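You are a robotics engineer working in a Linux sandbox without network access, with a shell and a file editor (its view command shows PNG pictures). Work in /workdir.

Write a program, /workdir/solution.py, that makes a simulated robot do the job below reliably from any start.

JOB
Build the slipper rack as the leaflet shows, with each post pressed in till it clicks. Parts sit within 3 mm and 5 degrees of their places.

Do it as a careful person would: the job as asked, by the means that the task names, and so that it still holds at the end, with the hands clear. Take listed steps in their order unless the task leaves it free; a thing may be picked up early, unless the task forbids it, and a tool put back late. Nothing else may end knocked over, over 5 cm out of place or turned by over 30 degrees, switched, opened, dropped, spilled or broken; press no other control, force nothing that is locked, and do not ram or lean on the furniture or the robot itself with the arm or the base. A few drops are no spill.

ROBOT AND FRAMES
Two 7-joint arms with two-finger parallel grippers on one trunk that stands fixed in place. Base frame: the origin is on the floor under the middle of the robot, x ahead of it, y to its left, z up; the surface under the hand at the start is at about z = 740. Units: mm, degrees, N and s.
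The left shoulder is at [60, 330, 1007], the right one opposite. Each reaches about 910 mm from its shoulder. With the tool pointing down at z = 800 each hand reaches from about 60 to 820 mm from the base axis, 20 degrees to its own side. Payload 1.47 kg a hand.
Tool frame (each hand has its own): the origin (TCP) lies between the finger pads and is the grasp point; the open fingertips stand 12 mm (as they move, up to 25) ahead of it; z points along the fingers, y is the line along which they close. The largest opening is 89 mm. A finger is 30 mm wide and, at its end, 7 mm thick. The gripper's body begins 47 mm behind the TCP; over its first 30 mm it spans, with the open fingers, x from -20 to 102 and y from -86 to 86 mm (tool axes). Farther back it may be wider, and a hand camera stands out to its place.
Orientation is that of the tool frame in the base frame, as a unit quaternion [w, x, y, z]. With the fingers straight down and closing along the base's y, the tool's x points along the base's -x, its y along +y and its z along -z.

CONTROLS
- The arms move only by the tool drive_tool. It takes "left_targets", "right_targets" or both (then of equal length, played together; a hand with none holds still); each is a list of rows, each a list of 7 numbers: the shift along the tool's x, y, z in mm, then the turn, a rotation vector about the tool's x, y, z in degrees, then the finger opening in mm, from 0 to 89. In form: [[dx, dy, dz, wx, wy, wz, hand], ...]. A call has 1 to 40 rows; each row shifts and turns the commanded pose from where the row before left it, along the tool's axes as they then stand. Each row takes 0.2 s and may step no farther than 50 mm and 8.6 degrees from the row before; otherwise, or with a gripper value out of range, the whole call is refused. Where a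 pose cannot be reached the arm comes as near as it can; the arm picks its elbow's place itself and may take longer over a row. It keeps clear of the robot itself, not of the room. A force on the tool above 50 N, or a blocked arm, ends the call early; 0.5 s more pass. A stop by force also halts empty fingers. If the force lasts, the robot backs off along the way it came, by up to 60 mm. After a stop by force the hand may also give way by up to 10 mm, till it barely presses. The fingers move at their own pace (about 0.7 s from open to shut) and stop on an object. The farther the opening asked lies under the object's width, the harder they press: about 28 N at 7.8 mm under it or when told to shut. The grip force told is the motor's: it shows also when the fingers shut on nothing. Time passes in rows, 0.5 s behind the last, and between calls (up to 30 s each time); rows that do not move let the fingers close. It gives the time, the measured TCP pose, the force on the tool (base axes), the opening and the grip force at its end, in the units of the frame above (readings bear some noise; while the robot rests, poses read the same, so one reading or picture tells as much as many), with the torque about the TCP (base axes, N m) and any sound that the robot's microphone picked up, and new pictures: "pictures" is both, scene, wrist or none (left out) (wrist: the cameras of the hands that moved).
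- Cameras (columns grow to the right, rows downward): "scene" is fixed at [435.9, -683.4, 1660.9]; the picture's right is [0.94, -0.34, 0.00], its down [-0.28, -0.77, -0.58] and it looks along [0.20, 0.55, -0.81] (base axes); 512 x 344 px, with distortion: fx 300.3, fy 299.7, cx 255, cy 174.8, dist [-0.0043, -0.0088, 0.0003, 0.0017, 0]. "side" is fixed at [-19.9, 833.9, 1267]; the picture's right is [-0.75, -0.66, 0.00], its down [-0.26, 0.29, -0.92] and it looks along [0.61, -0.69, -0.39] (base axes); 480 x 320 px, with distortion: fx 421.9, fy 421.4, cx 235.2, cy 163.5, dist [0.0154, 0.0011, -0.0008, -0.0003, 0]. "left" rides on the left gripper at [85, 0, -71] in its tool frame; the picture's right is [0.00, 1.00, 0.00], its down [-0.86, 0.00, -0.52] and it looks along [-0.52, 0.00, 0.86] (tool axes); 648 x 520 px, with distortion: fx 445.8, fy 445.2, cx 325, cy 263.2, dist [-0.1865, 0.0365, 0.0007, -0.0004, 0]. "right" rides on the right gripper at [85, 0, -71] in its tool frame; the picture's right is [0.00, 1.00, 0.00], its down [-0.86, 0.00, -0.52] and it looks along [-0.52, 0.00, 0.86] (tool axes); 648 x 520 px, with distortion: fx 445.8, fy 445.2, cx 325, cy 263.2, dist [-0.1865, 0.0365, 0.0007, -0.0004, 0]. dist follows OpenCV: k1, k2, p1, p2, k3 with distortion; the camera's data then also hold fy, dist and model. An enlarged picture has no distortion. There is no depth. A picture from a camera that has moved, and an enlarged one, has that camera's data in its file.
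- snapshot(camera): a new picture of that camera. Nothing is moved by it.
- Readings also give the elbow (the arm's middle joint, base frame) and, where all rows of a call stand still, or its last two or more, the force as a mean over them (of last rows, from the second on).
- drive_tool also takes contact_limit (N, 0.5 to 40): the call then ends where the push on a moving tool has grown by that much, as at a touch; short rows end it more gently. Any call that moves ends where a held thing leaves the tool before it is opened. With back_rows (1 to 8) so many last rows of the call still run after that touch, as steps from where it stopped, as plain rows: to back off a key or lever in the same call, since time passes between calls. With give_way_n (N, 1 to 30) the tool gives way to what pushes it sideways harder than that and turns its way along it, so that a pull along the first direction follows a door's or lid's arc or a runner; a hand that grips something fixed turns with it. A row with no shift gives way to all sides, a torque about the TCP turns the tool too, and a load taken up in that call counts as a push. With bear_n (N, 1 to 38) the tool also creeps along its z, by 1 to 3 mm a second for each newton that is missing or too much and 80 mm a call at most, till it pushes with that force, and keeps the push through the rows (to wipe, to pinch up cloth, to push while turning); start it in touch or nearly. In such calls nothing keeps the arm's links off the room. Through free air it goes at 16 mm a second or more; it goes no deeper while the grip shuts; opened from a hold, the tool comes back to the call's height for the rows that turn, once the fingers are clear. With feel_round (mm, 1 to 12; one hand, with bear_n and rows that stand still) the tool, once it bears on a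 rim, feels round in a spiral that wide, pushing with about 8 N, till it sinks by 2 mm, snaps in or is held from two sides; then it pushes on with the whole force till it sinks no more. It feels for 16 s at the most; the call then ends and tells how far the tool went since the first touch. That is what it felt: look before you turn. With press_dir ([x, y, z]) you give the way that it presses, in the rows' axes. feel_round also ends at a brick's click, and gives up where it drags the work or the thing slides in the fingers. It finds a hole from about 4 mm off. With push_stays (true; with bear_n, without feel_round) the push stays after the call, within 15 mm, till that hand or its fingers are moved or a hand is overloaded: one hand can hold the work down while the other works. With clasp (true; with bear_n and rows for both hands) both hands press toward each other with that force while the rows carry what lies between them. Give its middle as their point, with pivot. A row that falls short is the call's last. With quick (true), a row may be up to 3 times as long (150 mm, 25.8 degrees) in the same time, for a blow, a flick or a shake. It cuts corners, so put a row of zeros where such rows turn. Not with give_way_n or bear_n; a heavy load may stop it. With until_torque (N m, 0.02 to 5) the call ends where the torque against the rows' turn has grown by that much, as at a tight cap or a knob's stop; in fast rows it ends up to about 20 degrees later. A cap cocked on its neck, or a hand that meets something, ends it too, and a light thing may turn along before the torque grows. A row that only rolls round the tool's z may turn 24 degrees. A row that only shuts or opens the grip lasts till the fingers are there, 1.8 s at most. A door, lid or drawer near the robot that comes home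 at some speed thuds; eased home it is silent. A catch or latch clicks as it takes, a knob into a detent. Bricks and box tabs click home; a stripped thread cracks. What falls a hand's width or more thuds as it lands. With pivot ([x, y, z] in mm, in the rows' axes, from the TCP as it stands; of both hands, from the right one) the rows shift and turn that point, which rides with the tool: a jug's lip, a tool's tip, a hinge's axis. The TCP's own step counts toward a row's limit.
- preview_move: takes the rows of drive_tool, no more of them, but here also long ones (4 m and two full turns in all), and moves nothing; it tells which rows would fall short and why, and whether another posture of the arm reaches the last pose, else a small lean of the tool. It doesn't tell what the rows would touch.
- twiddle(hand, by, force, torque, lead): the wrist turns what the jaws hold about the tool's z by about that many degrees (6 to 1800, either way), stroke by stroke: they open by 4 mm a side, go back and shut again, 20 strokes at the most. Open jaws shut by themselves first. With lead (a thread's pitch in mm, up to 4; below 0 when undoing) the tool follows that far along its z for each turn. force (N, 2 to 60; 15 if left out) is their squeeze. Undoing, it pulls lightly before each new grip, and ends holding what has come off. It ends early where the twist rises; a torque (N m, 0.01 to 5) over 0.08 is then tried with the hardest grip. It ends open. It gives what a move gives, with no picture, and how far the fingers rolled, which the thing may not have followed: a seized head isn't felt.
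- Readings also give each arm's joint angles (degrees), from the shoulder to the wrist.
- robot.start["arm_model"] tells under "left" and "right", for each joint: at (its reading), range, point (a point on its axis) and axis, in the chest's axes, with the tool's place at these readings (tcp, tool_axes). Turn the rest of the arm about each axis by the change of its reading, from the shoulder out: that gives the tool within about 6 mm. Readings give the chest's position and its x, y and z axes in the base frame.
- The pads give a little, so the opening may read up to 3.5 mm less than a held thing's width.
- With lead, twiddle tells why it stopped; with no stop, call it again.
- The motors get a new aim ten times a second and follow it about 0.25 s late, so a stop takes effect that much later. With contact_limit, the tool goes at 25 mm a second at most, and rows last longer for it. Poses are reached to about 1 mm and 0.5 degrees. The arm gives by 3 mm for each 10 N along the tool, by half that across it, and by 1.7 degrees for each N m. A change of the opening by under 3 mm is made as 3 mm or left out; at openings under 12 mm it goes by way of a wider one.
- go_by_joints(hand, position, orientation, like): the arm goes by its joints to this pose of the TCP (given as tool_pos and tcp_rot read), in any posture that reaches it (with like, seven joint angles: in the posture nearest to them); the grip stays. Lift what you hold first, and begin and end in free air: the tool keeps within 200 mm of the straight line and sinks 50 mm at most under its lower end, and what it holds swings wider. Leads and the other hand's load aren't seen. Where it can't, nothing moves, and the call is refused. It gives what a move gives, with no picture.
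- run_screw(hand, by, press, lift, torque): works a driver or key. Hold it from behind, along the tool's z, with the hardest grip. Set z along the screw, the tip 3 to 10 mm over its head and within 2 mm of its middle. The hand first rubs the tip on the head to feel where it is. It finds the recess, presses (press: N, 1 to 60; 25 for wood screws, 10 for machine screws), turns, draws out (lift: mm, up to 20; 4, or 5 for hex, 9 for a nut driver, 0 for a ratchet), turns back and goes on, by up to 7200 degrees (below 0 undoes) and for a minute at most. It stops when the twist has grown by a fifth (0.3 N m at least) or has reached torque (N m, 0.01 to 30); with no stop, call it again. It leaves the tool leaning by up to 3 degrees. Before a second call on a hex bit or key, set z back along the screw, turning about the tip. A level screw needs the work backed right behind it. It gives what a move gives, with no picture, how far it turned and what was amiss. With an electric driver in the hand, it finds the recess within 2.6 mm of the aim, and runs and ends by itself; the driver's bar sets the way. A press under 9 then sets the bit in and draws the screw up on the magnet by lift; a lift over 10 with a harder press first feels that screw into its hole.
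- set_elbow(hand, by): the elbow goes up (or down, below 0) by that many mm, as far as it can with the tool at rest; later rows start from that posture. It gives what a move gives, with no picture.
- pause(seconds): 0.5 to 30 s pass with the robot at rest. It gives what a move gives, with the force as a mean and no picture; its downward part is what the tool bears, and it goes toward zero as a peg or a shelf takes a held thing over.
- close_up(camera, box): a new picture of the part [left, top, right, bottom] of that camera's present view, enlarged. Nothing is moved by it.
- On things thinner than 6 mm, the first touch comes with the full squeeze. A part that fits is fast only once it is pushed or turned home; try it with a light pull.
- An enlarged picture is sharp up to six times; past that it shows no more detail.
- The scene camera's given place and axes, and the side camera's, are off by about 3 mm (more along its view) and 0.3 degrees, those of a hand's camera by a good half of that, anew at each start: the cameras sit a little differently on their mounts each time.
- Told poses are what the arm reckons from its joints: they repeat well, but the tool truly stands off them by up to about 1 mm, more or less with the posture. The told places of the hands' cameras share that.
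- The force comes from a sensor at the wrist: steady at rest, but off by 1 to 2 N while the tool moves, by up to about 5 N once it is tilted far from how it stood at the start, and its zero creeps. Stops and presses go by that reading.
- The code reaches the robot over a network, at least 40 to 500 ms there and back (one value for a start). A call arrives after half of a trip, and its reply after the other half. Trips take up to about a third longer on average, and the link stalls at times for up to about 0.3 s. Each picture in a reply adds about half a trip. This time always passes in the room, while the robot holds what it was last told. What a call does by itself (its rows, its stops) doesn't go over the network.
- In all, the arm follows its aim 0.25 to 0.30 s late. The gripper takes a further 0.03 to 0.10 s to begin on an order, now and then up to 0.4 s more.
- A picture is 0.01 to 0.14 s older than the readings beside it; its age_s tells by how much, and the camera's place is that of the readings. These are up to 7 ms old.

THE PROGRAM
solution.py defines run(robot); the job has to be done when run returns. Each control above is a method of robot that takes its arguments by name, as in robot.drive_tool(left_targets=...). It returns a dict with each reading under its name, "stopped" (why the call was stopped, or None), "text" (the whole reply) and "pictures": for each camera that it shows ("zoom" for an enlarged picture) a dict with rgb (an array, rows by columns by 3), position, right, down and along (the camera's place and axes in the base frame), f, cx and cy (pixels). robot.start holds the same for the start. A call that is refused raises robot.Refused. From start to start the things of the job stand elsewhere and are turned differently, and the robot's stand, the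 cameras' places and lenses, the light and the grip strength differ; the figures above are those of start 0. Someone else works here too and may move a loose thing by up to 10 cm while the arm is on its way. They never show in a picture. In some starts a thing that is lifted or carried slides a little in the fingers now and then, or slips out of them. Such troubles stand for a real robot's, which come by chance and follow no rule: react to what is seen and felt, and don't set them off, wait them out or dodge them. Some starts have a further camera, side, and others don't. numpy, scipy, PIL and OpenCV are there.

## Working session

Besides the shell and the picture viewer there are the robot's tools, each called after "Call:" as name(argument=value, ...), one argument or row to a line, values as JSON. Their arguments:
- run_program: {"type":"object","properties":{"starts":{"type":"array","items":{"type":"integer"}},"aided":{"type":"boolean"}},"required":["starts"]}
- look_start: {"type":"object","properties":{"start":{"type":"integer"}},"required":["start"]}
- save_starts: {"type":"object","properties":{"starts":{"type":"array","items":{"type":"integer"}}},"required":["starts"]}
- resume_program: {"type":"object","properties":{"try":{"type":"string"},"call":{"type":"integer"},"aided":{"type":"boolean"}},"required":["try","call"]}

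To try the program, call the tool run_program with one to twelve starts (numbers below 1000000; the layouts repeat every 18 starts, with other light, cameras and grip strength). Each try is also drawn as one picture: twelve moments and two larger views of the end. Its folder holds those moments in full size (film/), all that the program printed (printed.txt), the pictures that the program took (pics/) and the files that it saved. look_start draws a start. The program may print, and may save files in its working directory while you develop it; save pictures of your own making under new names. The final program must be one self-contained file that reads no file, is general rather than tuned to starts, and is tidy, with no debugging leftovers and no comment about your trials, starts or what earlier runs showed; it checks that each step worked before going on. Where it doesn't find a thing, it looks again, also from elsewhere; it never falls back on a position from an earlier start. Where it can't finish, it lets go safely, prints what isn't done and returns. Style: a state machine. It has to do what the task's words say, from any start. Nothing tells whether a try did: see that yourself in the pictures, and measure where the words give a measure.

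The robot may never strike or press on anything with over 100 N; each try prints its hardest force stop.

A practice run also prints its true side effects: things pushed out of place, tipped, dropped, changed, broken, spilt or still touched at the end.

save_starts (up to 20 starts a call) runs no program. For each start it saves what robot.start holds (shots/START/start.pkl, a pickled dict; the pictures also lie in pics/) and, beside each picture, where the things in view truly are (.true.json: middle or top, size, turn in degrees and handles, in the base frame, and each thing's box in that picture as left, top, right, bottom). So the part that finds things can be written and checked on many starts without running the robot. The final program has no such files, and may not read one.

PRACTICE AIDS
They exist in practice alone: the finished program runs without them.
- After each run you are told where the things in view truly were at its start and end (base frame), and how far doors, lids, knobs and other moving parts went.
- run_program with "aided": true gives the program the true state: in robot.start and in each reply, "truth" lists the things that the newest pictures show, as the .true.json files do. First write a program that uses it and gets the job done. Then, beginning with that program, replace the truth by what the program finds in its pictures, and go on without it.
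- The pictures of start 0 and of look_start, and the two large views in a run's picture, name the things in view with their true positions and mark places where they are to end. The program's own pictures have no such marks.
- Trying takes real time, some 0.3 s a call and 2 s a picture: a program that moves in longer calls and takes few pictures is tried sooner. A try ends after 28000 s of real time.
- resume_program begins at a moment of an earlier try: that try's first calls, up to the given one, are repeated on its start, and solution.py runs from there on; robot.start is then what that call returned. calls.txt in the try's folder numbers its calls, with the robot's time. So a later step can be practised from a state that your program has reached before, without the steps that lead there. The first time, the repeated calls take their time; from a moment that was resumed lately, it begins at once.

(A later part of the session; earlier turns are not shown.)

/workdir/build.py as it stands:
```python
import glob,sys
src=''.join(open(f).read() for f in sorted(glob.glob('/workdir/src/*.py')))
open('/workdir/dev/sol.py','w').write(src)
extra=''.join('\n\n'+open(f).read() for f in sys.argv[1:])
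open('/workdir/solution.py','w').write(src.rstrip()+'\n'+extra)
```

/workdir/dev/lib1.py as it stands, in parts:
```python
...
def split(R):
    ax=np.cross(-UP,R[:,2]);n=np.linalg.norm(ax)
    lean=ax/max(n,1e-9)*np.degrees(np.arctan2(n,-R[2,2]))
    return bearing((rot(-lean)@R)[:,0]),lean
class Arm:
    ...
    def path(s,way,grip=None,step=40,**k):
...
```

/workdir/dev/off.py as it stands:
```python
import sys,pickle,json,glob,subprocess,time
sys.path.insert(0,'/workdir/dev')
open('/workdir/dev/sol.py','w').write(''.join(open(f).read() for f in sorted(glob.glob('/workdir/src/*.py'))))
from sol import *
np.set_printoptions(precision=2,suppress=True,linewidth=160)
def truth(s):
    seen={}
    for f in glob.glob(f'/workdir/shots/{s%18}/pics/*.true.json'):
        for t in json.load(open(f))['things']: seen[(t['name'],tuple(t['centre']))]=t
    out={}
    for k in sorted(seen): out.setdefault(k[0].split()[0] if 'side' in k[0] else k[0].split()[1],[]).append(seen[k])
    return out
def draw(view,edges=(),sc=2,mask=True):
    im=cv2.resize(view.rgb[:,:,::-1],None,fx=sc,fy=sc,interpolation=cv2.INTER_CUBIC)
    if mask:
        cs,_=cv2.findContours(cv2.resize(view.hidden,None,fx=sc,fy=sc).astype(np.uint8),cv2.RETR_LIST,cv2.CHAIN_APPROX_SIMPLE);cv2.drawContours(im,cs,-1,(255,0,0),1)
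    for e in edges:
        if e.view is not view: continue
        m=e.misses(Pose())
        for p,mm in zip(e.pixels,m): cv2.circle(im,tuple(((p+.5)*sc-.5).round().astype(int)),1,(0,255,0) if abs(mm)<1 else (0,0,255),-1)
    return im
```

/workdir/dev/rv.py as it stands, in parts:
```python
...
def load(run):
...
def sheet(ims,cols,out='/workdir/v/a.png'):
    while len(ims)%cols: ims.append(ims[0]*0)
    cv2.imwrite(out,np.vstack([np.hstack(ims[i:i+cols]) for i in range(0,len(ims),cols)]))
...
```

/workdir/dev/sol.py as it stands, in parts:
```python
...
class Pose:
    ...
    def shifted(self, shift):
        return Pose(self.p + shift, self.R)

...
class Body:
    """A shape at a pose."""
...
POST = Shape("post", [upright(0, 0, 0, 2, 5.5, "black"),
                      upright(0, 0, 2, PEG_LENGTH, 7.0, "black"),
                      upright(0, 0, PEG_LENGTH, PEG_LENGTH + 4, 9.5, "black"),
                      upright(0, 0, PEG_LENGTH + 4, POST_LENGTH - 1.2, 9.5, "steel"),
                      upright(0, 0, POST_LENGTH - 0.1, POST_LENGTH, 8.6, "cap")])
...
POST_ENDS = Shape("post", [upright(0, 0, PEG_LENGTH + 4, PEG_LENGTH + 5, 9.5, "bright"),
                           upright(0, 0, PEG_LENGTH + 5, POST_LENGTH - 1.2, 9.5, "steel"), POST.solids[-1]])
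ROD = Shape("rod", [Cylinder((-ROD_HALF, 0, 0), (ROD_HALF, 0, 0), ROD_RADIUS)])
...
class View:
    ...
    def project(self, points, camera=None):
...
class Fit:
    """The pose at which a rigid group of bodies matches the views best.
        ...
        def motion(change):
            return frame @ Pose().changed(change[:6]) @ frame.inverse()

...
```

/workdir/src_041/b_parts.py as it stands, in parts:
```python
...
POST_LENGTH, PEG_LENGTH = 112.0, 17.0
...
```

```bash
cd /workdir && grep -B34 -A12 '> insert t 787.6' runs/042_start141/log.txt | cut -c1-210; cat dev/rv.py
```

```text
    #275 r n11 [488.7  53.2 871.5] h84.4 l0.4 F [ 2.5 -0.9  1.5] w 12.4 J 12 30 35 99 -20 58 -30 
    #276 r n1 [487.3  53.9 870.4] h84.4 l0.4 F [ 0.  -0.2 -0.1] w 29.2 J 12 30 35 99 -20 57 -30 
    #277 r n4 [487.4  54.3 915.2] h84.4 l0.4 F [-0.2 -0.1 -0.3] w 29.2 J 12 27 37 96 -17 63 -31 
> press t 733.5 call 277
    #278 r n4 [489.2  52.8 918.2] h84.4 l0.2 F [-0.1  0.  -0.4] w 0.0 J 12 27 36 95 -18 64 -31 
    #279 r n2 [487.8  52.6 907.5] h84.3 l0.4 F [-0.1 -0.2 -0.1] w 0.0 J 12 27 36 96 -18 62 -31 
    #280 r n12 [487.8  53.6 894.9] h84.4 l0.3 F [-0.1 -0.2  0.7] w 0.0 J 12 28 36 97 -19 61 -30 ['stopped in row 12 (right hand): the force ']
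    #281 r n5 [488.5  53.8 894.6] h84.3 l0.4 F [-0.8 -1.7  9.8] w 0.0 J 12 28 36 97 -19 60 -30 
    #282 r n3 [487.3  52.9 894.8] h84.4 l0.2 F [0.3 0.7 2.2] w 0.0 J 12 28 36 97 -18 61 -30 
    #283 r n3 [486.7  52.1 918.5] h84.3 l0.3 F [-0.1 -0.4 -0.5] w 0.0 J 12 26 36 96 -17 64 -31 
> choose t 746.0 call 283
> find_rack t 746.0 call 283
    #284 r n26 [ 483.  -540.8 1059. ] h-24.6 l0.3 F [ 0.   0.2 -0.4] w 0.0 J -27 -1 0 103 0 78 -2 
    #285 r n2 [ 480.4 -539.4 1060. ] h-25.1 l0.3 F [ 0.1 -0.3 -0.5] w 0.0 J -27 -2 0 104 0 78 -1 
    #286 l n18 [ 493.    75.8 1067.7] h-35.8 l10.1 F [ 0.3  0.3 -0.2] w 32.0 J 19 -4 11 107 2 67 -7 
    #287 l n2 [ 493.    75.7 1067.5] h-35.8 l10.1 F [ 0.3  0.4 -0.2] w 32.0 J 19 -4 11 107 2 67 -7 
   fit v[49] base black+teal+pink+cap [-0.6 -2.4  0.   0.   0.   0.  -0.2] share 0.95 n 494 [532.3  48.4 740. ] h84.5 l0.0
> locate t 760.0 call 287 post [771.2 270.3 743. ] -> [-150.  -75.  126.]
    #288 l n18 [759.6 266.  896.3] h30.1 l9.9 F [ 0.2  0.2 -0.4] w 32.0 J 9 45 -4 65 -4 62 38 
    #289 l n2 [762.1 264.2 896.3] h30.1 l10.0 F [ 0.2  0.  -0.3] w 32.0 J 9 46 -4 64 -4 62 39 
    #290 l n2 [762.2 264.4 896.5] h30.1 l10.0 F [ 0.3  0.1 -0.2] w 32.0 J 9 46 -4 64 -4 63 38 
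   fit v[50] holder wood+cap [-0.1  0.4  0.   0.   0.  -0.  -0.8] share 0.74 n 352 [770.8 270.2 743. ] h90.2 l0.0
> grasp t 768.2 call 290
    #291 l n4 [760.8 266.1 890.9] h29.7 l9.9 F [ 0.1  0.3 -0.9] w 32.0 J 9 46 -4 65 -4 62 38 
    #292 l n2 [762.  265.  892.3] h30.1 l10.0 F [ 0.3  0.1 -0.5] w 32.0 J 9 46 -4 64 -4 62 39 
    #293 l n13 [770.2 269.2 842.2] h30.1 l10.0 F [ 0.3  0.3 -0.1] w 32.0 J 9 51 -4 64 -4 57 38 
    #294 l n1 [770.  269.4 842.2] h30.1 l10.0 F [ 0.   0.8 -0.3] w 18.9 J 9 51 -4 65 -3 56 38 
    #295 l n6 [769.8 268.9 881.7] h30.1 l10.0 F [ 0.2  0.2 -0.6] w 18.9 J 9 48 -4 62 -3 61 38 
> align t 779.5 call 295
    #296 l n21 [ 569.9 -134.9  995.8] h-35.6 l9.8 F [ 0.4  0.5 -0.8] w 18.4 J 35 39 13 60 -10 72 12 
    #297 l n2 [ 572.5 -134.5  997.8] h-35.5 l9.8 F [ 0.4  0.1 -0.5] w 18.4 J 35 40 13 59 -10 73 11 
    #298 l n2 [ 572.5 -134.5  998. ] h-35.5 l9.8 F [ 0.3  0.1 -0.6] w 18.4 J 35 40 13 59 -10 73 11 
   fit v[51] post cap+bright [ 0.4 -0.  -2.7  0.1  0.3  0.  -0. ] share 0.22 n 10 [ 573.1 -135.4 1000. ] h-35.5 l10.1
   fit v[51] base black+teal+pink+cap [-0.6  0.7  0.   0.   0.  -0.1 -0.1] share 0.75 n 187 [ 591.9 -108.6  866. ] h84.4 l0.0
> insert t 787.6 call 298
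    #299 l n5 [ 589.4 -107.4  994.8] h-36.0 l10.0 F [-1.6 -0.5 -0.1] w 18.9 J 32 38 13 63 -10 71 8 
    #300 l n4 [ 591.1 -107.9  989.1] h-36.0 l10.0 F [-1.3 -0.6  1.5] w 18.9 J 32 38 13 63 -10 70 8 
    #301 l n14 [ 590.6 -107.9  989.1] h-35.5 l10.2 F [-0.8 -0.6  1.1] w 18.9 J 32 38 13 64 -10 69 9 ['stopped in row 4 (left hand): the force on']
    #302 l n4 [ 590.7 -108.2  989. ] h-35.6 l10.7 F [-1.3 -0.3  8. ] w 18.9 J 32 37 13 65 -10 68 9 
    #303 l n3 [ 591.  -108.1  989.1] h-35.6 l10.6 F [ 0.  -1.6  2.1] w 18.9 J 32 38 13 64 -10 69 8 
    #304 l n2 [ 589.9 -106.7  991. ] h-35.5 l9.6 F [-0.2 -0.3 -0.8] w 18.9 J 32 38 13 62 -10 71 9 
> align t 799.0 call 304
    #305 l n5 [ 571.  -135.4  998.1] h-35.9 l10.0 F [ 0.1  0.3 -0.4] w 18.9 J 35 39 13 60 -10 72 11 
    #306 l n2 [ 571.  -135.4  998.3] h-35.9 l10.0 F [ 0.1  0.2 -0.7] w 18.9 J 35 39 13 60 -10 72 11 
   fit v[52] post cap+bright [ 0.1  1.3  8.7 -0.2  0.7 -0.  -0.6] share 0.33 n 21 [ 572.4 -137.7  989.4] h-36.0 l10.7
   fit v[52] post cap+bright [ 0.   1.1  7.9 -0.2 -1.4 -0.  -0.4] share 0.49 n 30 [ 572.4 -137.5  990.1] h-36.0 l8.6
   fit v[52] post cap+bright [-0.2  1.  -0.2 -0.2 -0.8 -0.  -0.3] share 0.47 n 29 [ 571.1 -136.5  998.1] h-36.0 l9.2
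from off import *
SH={s.name:s for s in(BASE,POST,ROD,TEAL,PINK,HOLDER,CRADLE)}
def load(run):
    out=[];usual={}
    for d in pickle.load(open(f'/workdir/runs/{run}/views.pkl','rb')):
        if d.get('usual') is not None: usual[d['side']]=d['usual']
        c=Calibration();c.mount=Pose(d['cal'][0],d['cal'][1]);c.tilt=d['cal'][2]
        v=View(d['pic'],c,d['opening'],usual.get(d['side']));usual.setdefault(d['side'],d.get('usual') if d.get('usual') is not None else v.table_colour);v.state=d['state'];v.side=d['side'];v.truth=d.get('truth');v.cal=c
        v.bodies=[Body(SH[n],Pose(p,R)) for n,p,R,_,_ in d['bodies']]
        v.rack=[b for b,x in zip(v.bodies,d['bodies']) if x[3]];v.part=next((b for b,x in zip(v.bodies,d['bodies']) if x[4]),None)
        v.held=d['held'] and Body(SH[d['held'][0]],v.tool@Pose(*d['held'][1:]));out.append(v)
    return out
def overlay(v,sc=1):
    im=draw(v,(),sc,False).copy();bs=[b for b in v.bodies if not(v.held and b is v.part)]+([v.held] if v.held else [])
    for b in bs:
        for c in b.shape.colours-{None}:
            for p in v.outline(b,c,bs)[1]: im[tuple(((p[::-1]+.5)*sc-.5).round().astype(int))]=(0,255,255) if b is v.held or b is v.part else (255,0,0)
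    return im
def sheet(ims,cols,out='/workdir/v/a.png'):
    while len(ims)%cols: ims.append(ims[0]*0)
    cv2.imwrite(out,np.vstack([np.hstack(ims[i:i+cols]) for i in range(0,len(ims),cols)]))
if __name__=='__main__':
    # rv.py cols scale run:idx ...
    ims=[];cache={}
    for a in sys.argv[3:]:
        r,ix=a.split(':')
        if r not in cache: cache[r]=load(r)
        for i in ix.split(','):
            v=cache[r][int(i)];im=overlay(v,float(sys.argv[2]));cv2.putText(im,f'{r} {i} {v.state}',(3,14),0,.5,(0,255,255),1);ims.append(im)
    sheet(ims,int(sys.argv[1]))
```

```bash
cd /workdir && grep -h 'post cap+bright' runs/042_start*/log.txt | awk '{print}' | python -c "
import sys,re,numpy as np
R=[]
for l in sys.stdin:
    m=re.search(r'bright \[(.*?)\] share (\S+) n (\d+)',l);R.append([*map(float,m[1].split()),float(m[2]),int(m[3])])
R=np.array(R);np.set_printoptions(precision=2,suppress=True);print(len(R));print(np.percentile(R,[0,5,25,50,75,95,100],axis=0))"; cat src/c_vision.py
```

```text
100
[[-1.2  -0.5  -2.7  -0.2  -1.4   0.   -0.9   0.22 10.  ]
 [-1.   -0.3  -2.4  -0.2  -0.31  0.   -0.7   0.37 18.95]
 [-0.6  -0.2  -1.5  -0.1   0.    0.   -0.6   0.57 29.  ]
 [-0.3  -0.1  -1.1   0.    0.1  -0.   -0.5   0.69 34.  ]
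 [ 0.    0.1  -0.67  0.1   0.3   0.   -0.3   0.77 38.25]
 [ 0.4   0.3   1.11  0.2   0.5   0.    0.    0.86 43.  ]
 [ 0.5   1.3   8.7   0.2   0.7   0.    0.    0.9  45.  ]]
# ---------------------------------------------------------------------------------------------
# Seeing
# ---------------------------------------------------------------------------------------------

CAMERA_MOUNT = Pose((85, 0, -71), turn(31.16 * -Y) @ turn(90 * Z))
CAMERA_SLANT = 31.0

# For each colour: weights for red, green and blue, the table being (1, 1, 1), and the weighted
# sum above which a pixel has the colour.
COLOURS = {"black": ((-0.33, -0.34, -0.33), -0.48),
           "bright": ((0.33, 0.34, 0.33), 0.48),
           "teal": ((-1.0, 0.95, -0.27), -0.13),
           "pink": ((0.5, -1.0, 0.5), 0.14),
           "wood": ((1.0, 0.0, -1.0), 0.16),
           "steel": ((-0.5, -0.5, 1.0), 0.07),
           "cap": ((-0.3, -0.5, 1.0), 0.26)}


def colour_excess(image, colour):
    """How much each pixel has of a colour; above 0 where it has that colour."""
    weights, threshold = COLOURS[colour]
    return image @ np.float32(weights) - np.float32(threshold)


def has_colour(image, colour):
    if colour == "teal":        # its edges are told by their darkness too, but its patches by their hue alone
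        return image @ np.float32([-1, 0.5, 0.5]) > 0.16
    return colour_excess(image, colour) > 0


def tint(colours):
    return np.log(colours[..., [0, 2]] / colours[..., 1:2])


def table_colour(rgb, usual):
    """The table's colour in a picture. Without a usual colour for this camera, the table must fill most of it."""
    pixels = cv2.blur(rgb.astype(np.float32), (5, 5))[::4, ::4].reshape(-1, 3) + 1
    light = pixels.mean(1)
    pixels = pixels[light > 0.7 * np.percentile(light, 90)]
    if usual is None:
        usual = np.median(pixels, axis=0)
    alike = length(tint(pixels) - tint(usual)) < 0.07
    return np.median(pixels[alike], axis=0) if alike.sum() > 200 else usual


def sample(image, pixels):
    pixels = pixels.astype(np.float32)
    flat = pixels.reshape(-1, 2)
    width = 1024
    padded = np.zeros((-(-len(flat) // width) * width, 2), np.float32)
    padded[:len(flat)] = flat
    values = cv2.remap(image, padded.reshape(-1, width, 2), None, cv2.INTER_LINEAR, borderMode=cv2.BORDER_REPLICATE)
    return values.reshape(len(padded), -1)[:len(flat)].reshape(pixels.shape[:-1] + image.shape[2:])


class Calibration:
    """How a hand's camera sits off its told place, and how the hand is tilted against its told pose."""

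    def __init__(self, change=np.zeros(8)):
        self.mount = CAMERA_MOUNT @ Pose().changed(change[:6])
        self.tilt = turn(np.r_[change[6:8], 0])

    def true(self, told):
        return Pose(told.p, self.tilt @ told.R)

    def told(self, true):
        return Pose(true.p, self.tilt.T @ true.R)


class View:
    """A hand camera's picture, with the hand's pose and what the fingers hide of it."""

    def __init__(self, picture, calibration, opening, usual_colour):
        axes = np.array([picture[key] for key in ("right", "down", "along")], float).T
        self.told = Pose(picture["position"], squared(axes)) @ CAMERA_MOUNT.inverse()
        self.calibrate(calibration)
        self.focal = np.array([picture["f"], picture.get("fy", picture["f"])])
        self.centre = np.array([picture["cx"], picture["cy"]])
        self.distortion = np.array(picture.get("dist", np.zeros(5)), float)
        self.rgb = picture["rgb"]
        self.size = np.array(self.rgb.shape[1::-1])
        self.table_colour = table_colour(self.rgb, usual_colour)
        self.image = self.rgb.astype(np.float32) / self.table_colour.astype(np.float32)
        self.hidden = np.zeros(self.rgb.shape[:2], np.float32)
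        self.channels = {}
        for solid in fingers(opening):
            self.cover(self.tool @ solid.pose @ grid(*([-h - 1.5, h + 1.5] for h in solid.half)))

    def calibrate(self, calibration):
        self.tool = calibration.true(self.told)
        self.camera = self.tool @ calibration.mount

    def project(self, points, camera=None):
        local = (camera or self.camera).inverse() @ points
        x, y = np.clip(np.moveaxis(local[..., :2] / np.maximum(local[..., 2:], 1e-3), -1, 0), -1.6, 1.6)
        k1, k2, p1, p2, k3 = self.distortion
        r2 = x * x + y * y
        gain = 1 + r2 * (k1 + r2 * (k2 + r2 * k3))
        bent = np.stack([x * gain + 2 * p1 * x * y + p2 * (r2 + 2 * x * x),
                         y * gain + p1 * (r2 + 2 * y * y) + 2 * p2 * x * y], -1)
        return bent * self.focal + self.centre

    def rays(self, pixels):
        matrix = np.array([[self.focal[0], 0, self.centre[0]], [0, self.focal[1], self.centre[1]], [0, 0, 1]])
        flat = cv2.undistortPointsIter(np.array(pixels, float).reshape(-1, 1, 2), matrix, self.distortion,
                                       None, None, (cv2.TERM_CRITERIA_COUNT, 12, 0)).reshape(-1, 2)
        return unit(np.c_[flat, np.ones(len(flat))]) @ self.camera.R.T

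    def cover(self, points, margin=0):
        hull = cv2.convexHull(self.project(points).astype(np.int32))
        cv2.fillConvexPoly(self.hidden, hull, 1)
        if margin:
            cv2.polylines(self.hidden, [hull], True, 1, 2 * margin)

    def without(self, bodies, margin=3):
        """The same view, with the bodies blanked out by so many pixels around them."""
        view = copy.copy(self)
        view.hidden = self.hidden.copy()
        for body in bodies:
            for solid in body.shape.solids:
                view.cover(body.pose @ solid.skin(40.0), margin)
        return view

    def shows(self, pixels, margin=3):
        inside = ((pixels >= margin) & (pixels < self.size - 1 - margin)).all(-1)
        return inside & (sample(self.hidden, pixels) < 0.01)

    def unblocked(self, points, blockers):
        """Which points no body stands in front of."""
        rays, free = unit(points - self.camera.p), np.ones(len(points), bool)
        for body in blockers:
            free &= body.entry(self.camera.p, rays) > length(points - self.camera.p) - 2.0
        return free

    def channel(self, colour):
        if colour not in self.channels:
            self.channels[colour] = colour_excess(self.image, colour)
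        return self.channels[colour]

    def outline(self, body, colour, blockers):
        """Visible points on the outline of a body's solids of one colour, with outward normals in the picture."""
        solids = [solid for solid in body.shape.solids if solid.colour == colour]
        eye = body.pose.inverse() @ self.camera.p
        spacing = np.clip(3.0 * length(eye) / self.focal[0], 0.8, 3.0)
        points, tangents = (np.vstack(part) for part in zip(*(solid.edges(eye, spacing) for solid in solids)))
        pixels = self.project(body.pose @ points)
        along = self.project(body.pose @ (points + 0.05 * tangents)) - pixels
        keep = self.shows(pixels) & (length(along) > 1e-4)
        points, pixels, normals = points[keep], pixels[keep], unit(along[keep])[:, ::-1] * (1, -1)
        if not len(points):
            return points, pixels, normals

        def covered(offset):
            rays = self.rays(pixels + offset * normals) @ body.pose.R
            return np.isfinite(np.min([solid.entry(eye, rays) for solid in solids], axis=0))

        ahead, behind = covered(0.3), covered(-0.3)
        normals = normals * np.where(ahead, -1, 1)[:, None]
        keep = (ahead != behind) & ~covered(3.0) & self.shows(pixels + 4 * normals, 0)
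        points, pixels, normals = points[keep], pixels[keep], normals[keep]
        keep = self.unblocked(body.pose @ points, [body, *blockers])
        return points[keep], pixels[keep], normals[keep]

    def nearest_edges(self, colour, pixels, normals, reach):
        """How far along each normal the colour ends, and whether it clearly does so."""
        steps = np.arange(-reach - 2, reach + 2.01, 0.5)
        path = pixels[:, None] + steps[:, None] * normals[:, None]
        profile = cv2.GaussianBlur(sample(self.channel(colour), path), (5, 1), 1.0)
        inner, outer = profile[:, :-8], profile[:, 8:]
        drop = profile[:, 2:-6] - profile[:, 6:-2]
        fitting = (inner > -0.02) & (outer < 0.6 * inner + 0.02) & self.shows(path[:, 8:], 0)
        worth = drop * fitting * (1 - 0.4 * (steps[4:-4] / reach) ** 2) / (1 + np.maximum(outer, 0) / 0.06)
        best = np.clip(worth.argmax(1), 1, drop.shape[1] - 2)
        rows = np.arange(len(best))
        before, peak, after = (drop[rows, best + k] for k in (-1, 0, 1))
        fraction = np.clip(0.5 * (before - after) / np.minimum(before - 2 * peak + after, -1e-6), -1, 1)
        return steps[4:-4][best] + 0.5 * fraction, fitting[rows, best] & (peak > 0.035)


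class Edges:
    """A body's outline in one view, matched to the picture's edges."""

    def __init__(self, view, body, colour, blockers, reach):
        self.view = view
        points, pixels, normals = view.outline(body, colour, blockers)
        self.expected = len(points)
        offsets, found = np.zeros(0), np.zeros(0, bool)
        if self.expected:
            offsets, found = view.nearest_edges(colour, pixels, normals, reach)
        self.points, self.normals = body.pose @ points[found], normals[found]
        self.pixels = pixels[found] + offsets[found, None] * self.normals
        self.doubt = np.hypot(0.65, 0.15 * view.focal[0] / length(self.points - view.camera.p))

    def misses(self, motion, bloom=0.0, camera=None):
        """How far the edges lie off the outline once the body has moved so, as a multiple of their doubt."""
        outside = ((self.pixels - self.view.project(motion @ self.points, camera)) * self.normals).sum(1)
        return (outside - bloom) / self.doubt


def presence(views, body, colour, blockers):
    """The share of a body's outline that shows where it should, in the view that shows the most of it."""
    edges = [Edges(view, body, colour, blockers, 4) for view in views]
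    return max(len(edge.points) / max(edge.expected, 12) for edge in edges)


def overlap(views, body, colours):
    """How well a body's silhouette agrees with the patches of its colours around it, from 0 to 1."""
    both = either = 0
    for view in views:
        near = np.zeros(view.hidden.shape, np.uint8)
        hull = cv2.convexHull(view.project(body.skin()).astype(np.int32))
        cv2.polylines(cv2.fillConvexPoly(near, hull, 1), [hull], True, 1, 20)
        rows, columns = np.nonzero((near > 0) & (view.hidden == 0))
        if len(rows):
            rays = view.rays(np.c_[columns, rows])
            inside = np.isfinite(body.entry(view.camera.p, rays))
            coloured = np.any([has_colour(view.image[rows, columns], colour) for colour in colours], axis=0)
            both, either = both + (inside & coloured).sum(), either + (inside | coloured).sum()
    return both / max(1, either)


def solve(misses, spreads, first, worth):
    """The change that makes the misses least, given how far each of its numbers may be off (0: not at all).

    Neighbouring edges err together, so all of them count only as much as `worth` independent ones.
    """
    spreads = np.array(spreads, float)
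    free = spreads > 0

    def expand(scaled):
        change = np.zeros(len(spreads))
        change[free] = scaled * spreads[free]
        return change

    def cost(scaled):
        miss = misses(expand(scaled))
        weight = min(1.0, worth / max(1, len(miss)))
        return np.r_[np.sign(miss) * np.sqrt(weight * np.log1p((miss / cost.scale) ** 2)), scaled]

    scaled = first[free] / spreads[free]
    for cost.scale in (4.0, 1.0):
        scaled = least_squares(cost, scaled, method="lm", max_nfev=40 * len(scaled)).x
    return expand(scaled)


class Fit:
    """The pose at which a rigid group of bodies matches the views best.

    The bodies stand where they are thought to be, and so does `frame`, which rides with them. `spreads` tells
    how far they may be shifted and turned from there, along and about the frame's axes.
    """

    def __init__(self, views, bodies, colours, frame, spreads, blockers=(), reach=10):
        def motion(change):
            return frame @ Pose().changed(change[:6]) @ frame.inverse()

        def misses(change):
            further = motion(change) @ self.motion.inverse()
            return np.concatenate([edge.misses(further, change[6]) for edge in self.edges])

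        frame = Pose(frame.p, squared(frame.R))
        self.motion, self.change = Pose(), np.zeros(7)
        for search in (reach, reach / 2 + 1, 4, 3):
            moved = [body.moved(self.motion) for body in bodies]
            self.edges = [Edges(view, body, colour, [*moved, *blockers], search)
                          for view in views for body in moved for colour in colours if colour in body.shape.colours]
            self.change = solve(misses, [*spreads, 0.4], self.change, 60)
            self.matched = int((np.abs(misses(self.change)) < 1.8).sum())
            self.motion = motion(self.change)
        self.pose = self.motion @ frame
        self.share = self.matched / max(1, sum(edge.expected for edge in self.edges))

    def good(self, share=0.6, matched=40):
        return self.share >= share and self.matched >= matched


def calibrate(views, base):
    """A hand's calibration from several views of the base, and the share of the edges that it explains."""
    def base_at(change):
        return base.changed(np.r_[change[8:10], 0, 0, 0, change[10]])

    def misses(change):
        trial, motion = Calibration(change), base_at(change) @ pose.inverse()
        return np.concatenate([edge.misses(motion, change[11], trial.true(edge.view.told) @ trial.mount)
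                               for edge in edges])

    change = np.zeros(12)
    for search in (14, 8, 6, 4, 3):
        pose = base_at(change)
        for view in views:
            view.calibrate(Calibration(change))
        edges = [Edges(view, Body(BASE, pose), "black", (), search) for view in views]
        change = solve(misses, [1, 1, 1, 0.1, 0.1, 0.1, 0.2, 0.2, 5, 5, 2, 0.2], change, 2000)
    return Calibration(change), (np.abs(misses(change)) < 2.2).sum() / max(1, sum(edge.expected for edge in edges))
```

```bash
cd /workdir && (cd dev && python rv.py 2 1 042_start141:49,50,51,52); grep -n "POST_ENDS" -B3 -A6 src/b_parts.py; grep 'cap+bright' runs/042_start*/log.txt | awk '{for(i=1;i<=NF;i++) if($i=="share" && $(i+1)<0.5) print}' | cut -c1-170
```

```text
41-                      upright(0, 0, PEG_LENGTH + 4, POST_LENGTH - 1.2, 9.5, "steel"),
42-                      upright(0, 0, POST_LENGTH - 0.1, POST_LENGTH, 8.6, "cap")])
43-POST_SHINE = Shape("post", [*POST.solids[:3], upright(0, 0, PEG_LENGTH + 4, POST_LENGTH - 1.2, 5.5, "steel")])
44:POST_ENDS = Shape("post", [upright(0, 0, PEG_LENGTH + 4, PEG_LENGTH + 5, 9.5, "bright"),
45-                           upright(0, 0, PEG_LENGTH + 5, POST_LENGTH - 1.2, 9.5, "steel"), POST.solids[-1]])
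46-ROD = Shape("rod", [Cylinder((-ROD_HALF, 0, 0), (ROD_HALF, 0, 0), ROD_RADIUS)])
47-ROD_SHINE = Shape("rod", [Cylinder((-ROD_HALF, 0, 0), (ROD_HALF, 0, 0), SHINE_RADIUS, "steel")])
48-TEAL = side_piece("teal", [(TEAL_HEIGHT, BOSS_RADIUS)])
49-PINK = side_piece("pink", [(BAR_HEIGHT - 4, BOSS_RADIUS), (BAR_HEIGHT - 1, BOSS_RADIUS - 1.5)])
50-SIDE_PIECES = (TEAL, PINK)
runs/042_start136/log.txt:   fit v[60] post cap+bright [-0.  -0.2 -0.9  0.1 -0.   0.  -0. ] share 0.37 n 19 [441.8 291.2 998.1] h-4.9 l10.3
runs/042_start140/log.txt:   fit v[54] post cap+bright [-0.4  0.1 -2.   0.2 -0.5  0.  -0.1] share 0.45 n 23 [413.9 -45.  999. ] h-49.7 l9.7
runs/042_start140/log.txt:   fit v[57] post cap+bright [-0.8 -0.2 -1.4  0.  -0.2  0.  -0.4] share 0.34 n 17 [594.1 309.2 998.1] h-9.9 l9.7
runs/042_start141/log.txt:   fit v[51] post cap+bright [ 0.4 -0.  -2.7  0.1  0.3  0.  -0. ] share 0.22 n 10 [ 573.1 -135.4 1000. ] h-35.5 l10.1
runs/042_start141/log.txt:   fit v[52] post cap+bright [ 0.1  1.3  8.7 -0.2  0.7 -0.  -0.6] share 0.33 n 21 [ 572.4 -137.7  989.4] h-36.0 l10.7
runs/042_start141/log.txt:   fit v[52] post cap+bright [ 0.   1.1  7.9 -0.2 -1.4 -0.  -0.4] share 0.49 n 30 [ 572.4 -137.5  990.1] h-36.0 l8.6
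runs/042_start141/log.txt:   fit v[52] post cap+bright [-0.2  1.  -0.2 -0.2 -0.8 -0.  -0.3] share 0.47 n 29 [ 571.1 -136.5  998.1] h-36.0 l9.2
runs/042_start141/log.txt:   fit v[69] post cap+bright [-0.3  0.  -1.3  0.1 -0.1  0.  -0.2] share 0.47 n 23 [483.4 237.5 999.2] h-23.4 l9.8
runs/042_start142/log.txt:   fit v[69] post cap+bright [-0.4 -0.2 -2.6  0.  -0.1  0.  -0.1] share 0.33 n 17 [458.  192.4 999.9] h-20.1 l10.0
runs/042_start144/log.txt:   fit v[36] post cap+bright [-0.4  0.1 -0.9 -0.  -0.1 -0.  -0.3] share 0.29 n 14 [593.  247.4 880.5] h-5.3 l10.1
runs/042_start144/log.txt:   fit v[88] post cap+bright [-0.3  0.  -0.8 -0.  -0.1 -0.  -0.3] share 0.38 n 18 [595.4 247.3 998.2] h-10.4 l9.9
runs/042_start144/log.txt:   fit v[91] post cap+bright [-0.5  0.2 -2.5 -0.1 -0.  -0.  -0.3] share 0.47 n 22 [ 450.4  247.4 1000.6] h-20.4 l9.8
```

View /workdir/v/a.png

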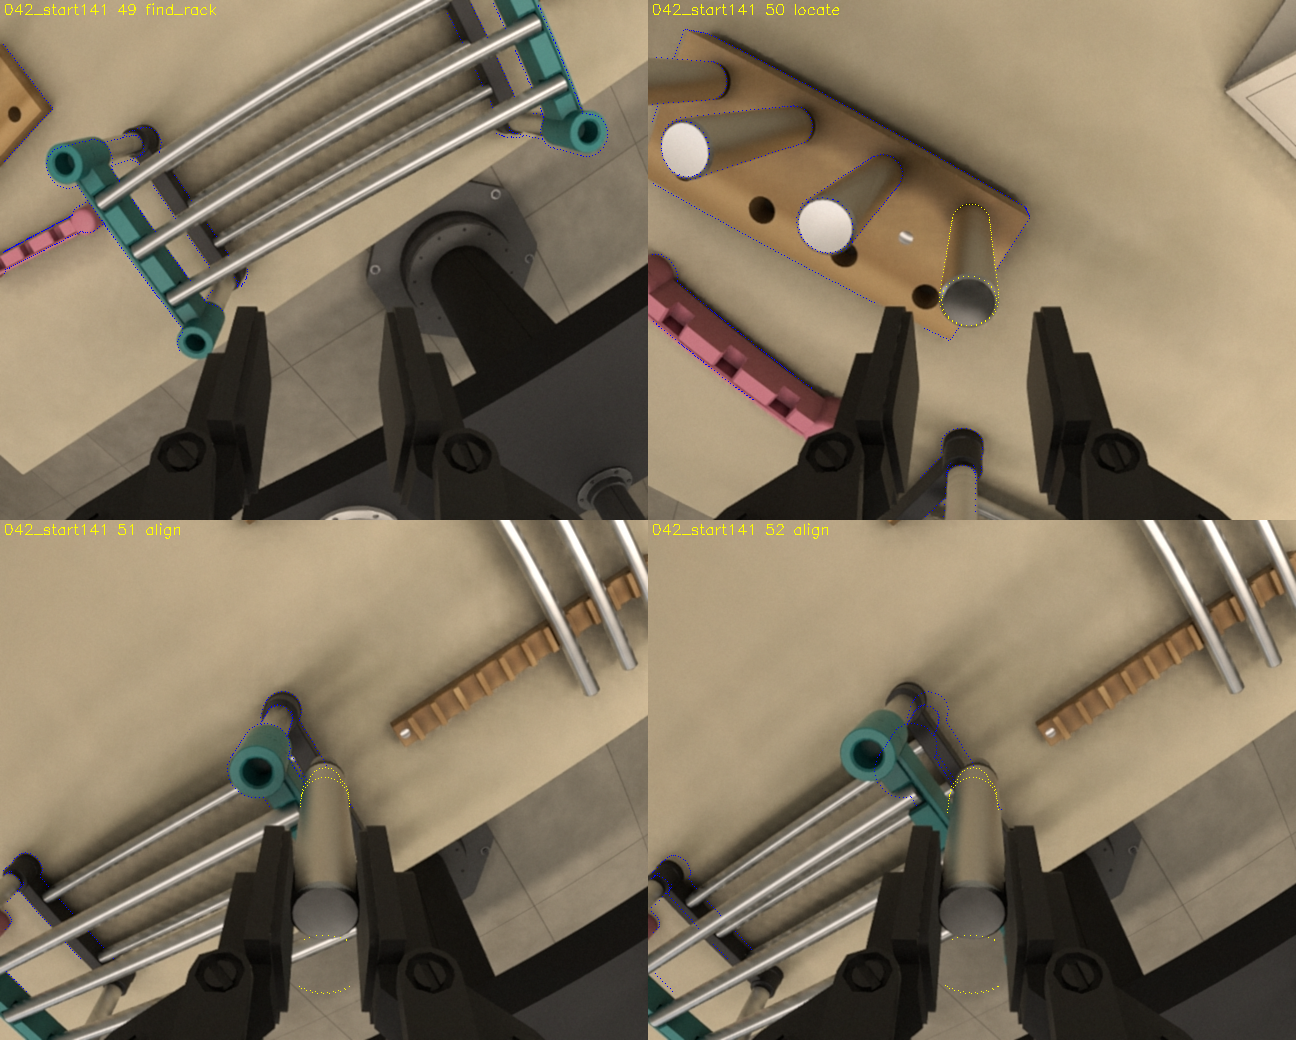

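```bash
cd /workdir && cat dev/off.py | head -30; cat > dev/t16.py <<'E'
from rv import *
import glob,os,sys
from multiprocessing import Pool
def one(run):
    out=[]
    V=load(run)
    for i,v in enumerate(V):
        if v.state!='align' or not v.held or v.held.shape is ROD: continue
        shape=v.held.shape
        looks,colours=(POST_ENDS,["cap","bright"]) if shape is POST else (shape,[shape.name])
        res=[]
        for slide in (0,10,20,30):
            pose=v.held.pose.shifted(-slide*Z)
            f=Fit([v],[Body(looks,pose)],colours,v.tool,(0.8,0.5,4,0.15,0.3,0.1),reach=30)
            end=(f.motion@pose).p-v.held.pose.p
            res.append((f.share,f.matched,*end))
        out.append((run,i,shape.name,np.array(res)))
    return out
if __name__=='__main__':
    runs=[os.path.basename(p) for k in('035','038','039','042') for p in sorted(glob.glob(f'/workdir/runs/{k}_start*')) if os.path.exists(p+'/views.pkl')]
    print(len(runs))
    with Pool(4) as p: R=sum(p.map(one,runs),[])
    pickle.dump(R,open('/tmp/t16.pkl','wb'))
    for run,i,n,r in R:
        b=r[:,0].argmax()
        if abs(r[b,4]-r[0,4])>1.5 or r[b,0]<0.4 or r[b,1]<20 or r[b,4]<-6:
            print(run,i,n,' | '.join('%.2f %d (%.1f %.1f %.1f)'%tuple(x) for x in r))
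    print(len(R))
E
nproc; cd dev && python ../build.py && time python t16.py
```

```text
import sys,pickle,json,glob,subprocess,time
sys.path.insert(0,'/workdir/dev')
open('/workdir/dev/sol.py','w').write(''.join(open(f).read() for f in sorted(glob.glob('/workdir/src/*.py'))))
from sol import *
np.set_printoptions(precision=2,suppress=True,linewidth=160)
def truth(s):
    seen={}
    for f in glob.glob(f'/workdir/shots/{s%18}/pics/*.true.json'):
        for t in json.load(open(f))['things']: seen[(t['name'],tuple(t['centre']))]=t
    out={}
    for k in sorted(seen): out.setdefault(k[0].split()[0] if 'side' in k[0] else k[0].split()[1],[]).append(seen[k])
    return out
def draw(view,edges=(),sc=2,mask=True):
    im=cv2.resize(view.rgb[:,:,::-1],None,fx=sc,fy=sc,interpolation=cv2.INTER_CUBIC)
    if mask:
        cs,_=cv2.findContours(cv2.resize(view.hidden,None,fx=sc,fy=sc).astype(np.uint8),cv2.RETR_LIST,cv2.CHAIN_APPROX_SIMPLE);cv2.drawContours(im,cs,-1,(255,0,0),1)
    for e in edges:
        if e.view is not view: continue
        m=e.misses(Pose())
        for p,mm in zip(e.pixels,m): cv2.circle(im,tuple(((p+.5)*sc-.5).round().astype(int)),1,(0,255,0) if abs(mm)<1 else (0,0,255),-1)
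    return im
2
12
042_start136 60 post 0.37 19 (-0.2 0.3 0.9) | 0.37 19 (-0.5 0.3 0.0) | 0.22 14 (-3.5 0.7 -8.1) | 0.24 15 (-5.1 0.9 -12.5)
042_start140 54 post 0.45 23 (-0.8 1.3 1.9) | 0.17 11 (0.4 -2.1 -13.0) | 0.49 27 (-1.8 2.5 -3.3) | 0.07 5 (1.4 -4.1 -41.2)
042_start140 57 post 0.34 17 (-1.4 0.5 1.2) | 0.33 17 (-1.7 0.6 0.2) | 0.27 14 (-3.4 0.9 -4.3) | 0.25 16 (-5.9 1.4 -11.3)
042_start141 51 post 0.22 10 (0.4 -0.1 2.8) | 0.38 23 (0.8 -0.4 -15.1) | 0.37 22 (0.4 -0.1 -16.4) | 0.40 24 (0.0 0.1 -17.6)
042_start141 52 post 0.33 21 (0.7 -2.5 -9.7) | 0.48 30 (-1.7 -0.5 -19.0) | 0.45 29 (-2.2 -0.2 -20.4) | 0.46 29 (-2.6 0.0 -21.7)
042_start142 36 teal 0.88 135 (-0.9 0.5 1.2) | 0.88 137 (-0.9 0.5 0.8) | 0.89 137 (-1.0 0.5 -0.5) | 0.87 136 (-0.9 0.5 -1.1)
042_start142 69 post 0.33 17 (-0.8 0.6 2.5) | 0.34 17 (-1.2 0.7 1.5) | 0.30 17 (-2.7 1.5 -3.2) | 0.00 0 (0.0 0.0 -30.0)
042_start142 72 pink 0.83 174 (0.4 0.4 -17.3) | 0.81 170 (0.6 0.4 -18.9) | 0.77 163 (0.7 0.4 -20.5) | 0.77 163 (0.8 0.4 -21.9)
042_start144 36 post 0.29 14 (-0.7 -0.1 0.8) | 0.33 17 (-2.4 0.1 -3.8) | 0.28 18 (-4.0 0.3 -8.2) | 0.26 17 (-5.7 0.4 -12.5)
042_start144 88 post 0.38 18 (-0.5 0.0 0.7) | 0.37 19 (-0.9 0.0 -0.3) | 0.27 17 (-3.8 0.7 -8.3) | 0.25 17 (-5.5 0.9 -12.6)
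042_start145 68 pink 0.82 155 (1.5 0.2 1.1) | 0.80 150 (1.3 0.2 -0.5) | 0.82 154 (1.4 0.2 -1.4) | 0.82 155 (1.5 0.2 -2.3)
146
real	0m35.841s
user	1m6.546s
sys	0m3.444s
```

```bash
cd /workdir/dev && cat > t17.py <<'E'
from rv import *
ims=[]
for a in sys.argv[1:]:
    r,ix=a.split(':');V=load('042_start'+r)
    for i in ix.split(','):
        v=V[int(i)]
        f=Fit([v],[Body(POST_ENDS,v.held.pose)],["cap","bright"],v.tool,(0.8,0.5,4,0.15,0.3,0.1),reach=30)
        im=draw(v,f.edges,1,False)
        im=cv2.resize(im[215:510,250:400],None,fx=1.7,fy=1.7,interpolation=cv2.INTER_CUBIC);cv2.putText(im,f'{r} {i} {f.share:.2f}',(3,14),0,.5,(0,255,255),1);ims.append(im)
        print(r,i,[(len(e.points),e.expected) for e in f.edges], v.image[int(v.project(v.held.pose@(0,0,POST_LENGTH))[1]),int(v.project(v.held.pose@(0,0,POST_LENGTH))[0])])
sheet(ims,5)
E
python t17.py 136:60 140:54,57 141:51,69 142:69 144:36,88,91 136:26; grep -n "POST_LENGTH\b.*=\|GRIPS =\|DEPTHS =" -A2 ../src/b_parts.py | head -30; grep -n "def fingers" -A14 ../src/*.py
```

```text
136 60 [(6, 23), (13, 28)] [0.56 0.6  0.69]
140 54 [(18, 21), (21, 30)] [0.7  0.74 0.88]
140 57 [(3, 20), (17, 30)] [0.58 0.61 0.72]
141 51 [(4, 18), (15, 27)] [0.67 0.68 0.72]
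141 69 [(10, 21), (14, 28)] [0.5  0.55 0.62]
142 69 [(4, 23), (13, 28)] [0.35 0.37 0.4 ]
144 36 [(0, 19), (19, 29)] [0.4  0.43 0.49]
144 88 [(3, 19), (20, 29)] [0.47 0.5  0.57]
144 91 [(10, 20), (12, 27)] [0.29 0.3  0.34]
9:POST_LENGTH, PEG_LENGTH = 112.0, 17.0
10-TEAL_HEIGHT, BAR_HEIGHT = 42.0, 28.0
11-POST_IN_SIDE = 20.0                         # how deep a post's top sits in a side piece
--
62:GRIPS = {BASE: ((0, 0, BASE_ROD_HEIGHT), 13, 13), POST: ((0, 0, POST_LENGTH - 22), 9, 19), ROD: ((0, 0, 0), 8, 13),
63-         TEAL: ((0, 0, 16), 12, 17), PINK: ((0, 0, 16), 12, 17)}
64-TOPS = {POST: POST_LENGTH, ROD: ROD_RADIUS, TEAL: BAR_HEIGHT, PINK: BAR_HEIGHT}
65:DEPTHS = {POST: PEG_LENGTH, ROD: BAR_HEIGHT - ROD_IN_SIDE + ROD_RADIUS, TEAL: POST_IN_SIDE, PINK: POST_IN_SIDE}
66-
67-
../src/b_parts.py:119:def fingers(opening):
../src/b_parts.py-120-    tip, solids = fingertip_reach(opening), []
../src/b_parts.py-121-    for side in SIGNS:
../src/b_parts.py-122-        for out, zs in (((0, 7), (-17, 0)), ((0, 15), (-40, -17)), ((0, 27), (-52, -40)),
../src/b_parts.py-123-                        ((0, 42), (-62, -52)), ((0, 52), (-95, -62))):
../src/b_parts.py-124-            solids.append(Box((-16, 16), side * (opening / 2 + np.array(out)), tip + np.array(zs)))
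../src/b_parts.py-125-    return solids
../src/b_parts.py-126-
../src/b_parts.py-127-
../src/b_parts.py-128-@functools.lru_cache(maxsize=None)
../src/b_parts.py-129-def hand_shape(opening):
../src/b_parts.py-130-    return Shape("hand", fingers(opening) + [
../src/b_parts.py-131-        Box((-32, 32), (-53, 53), (-150, -44)),         # body
../src/b_parts.py-132-        Box((-61, -30), (-20, 20), (-115, -76)),        # box on the body's back
../src/b_parts.py-133-        Box((73, 109), (-18, 18), (-97, -58)),          # cameraTraceback (most recent call last):
  File "/workdir/dev/t17.py", line 7, in <module>
    f=Fit([v],[Body(POST_ENDS,v.held.pose)],["cap","bright"],v.tool,(0.8,0.5,4,0.15,0.3,0.1),reach=30)
                              ^^^^^^^^^^^
AttributeError: 'NoneType' object has no attribute 'pose'
```

View /workdir/v/a.png

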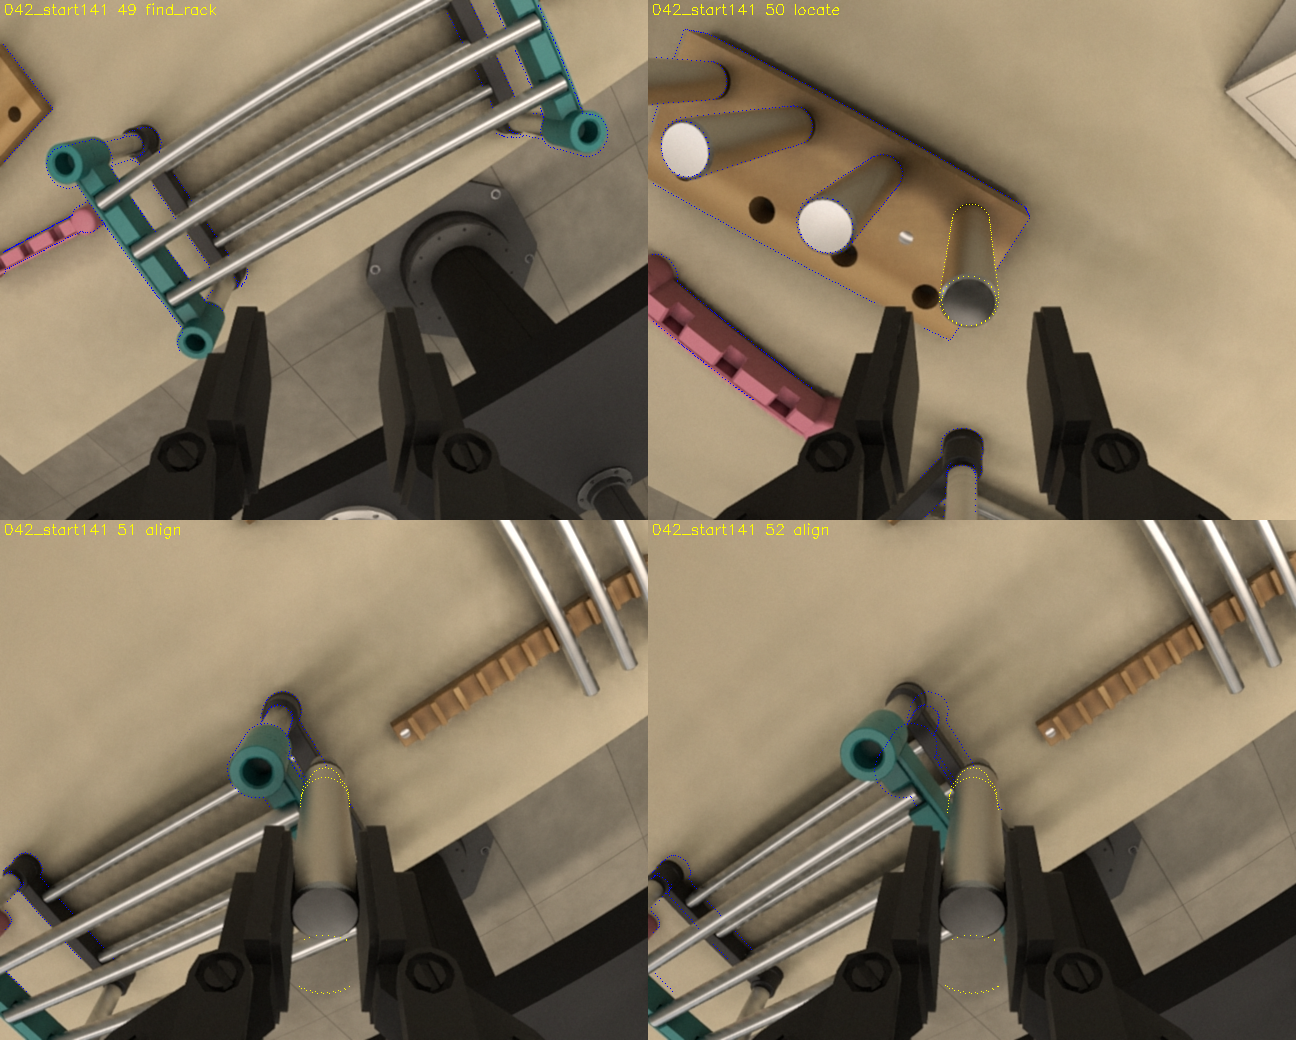

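```bash
cd /workdir/dev && python t17.py 136:60 140:54,57 141:51,69 142:69 144:36,88,91 141:52 >/dev/null; cp ../v/a.png ../v/b.png
```

```text
(no output)
```

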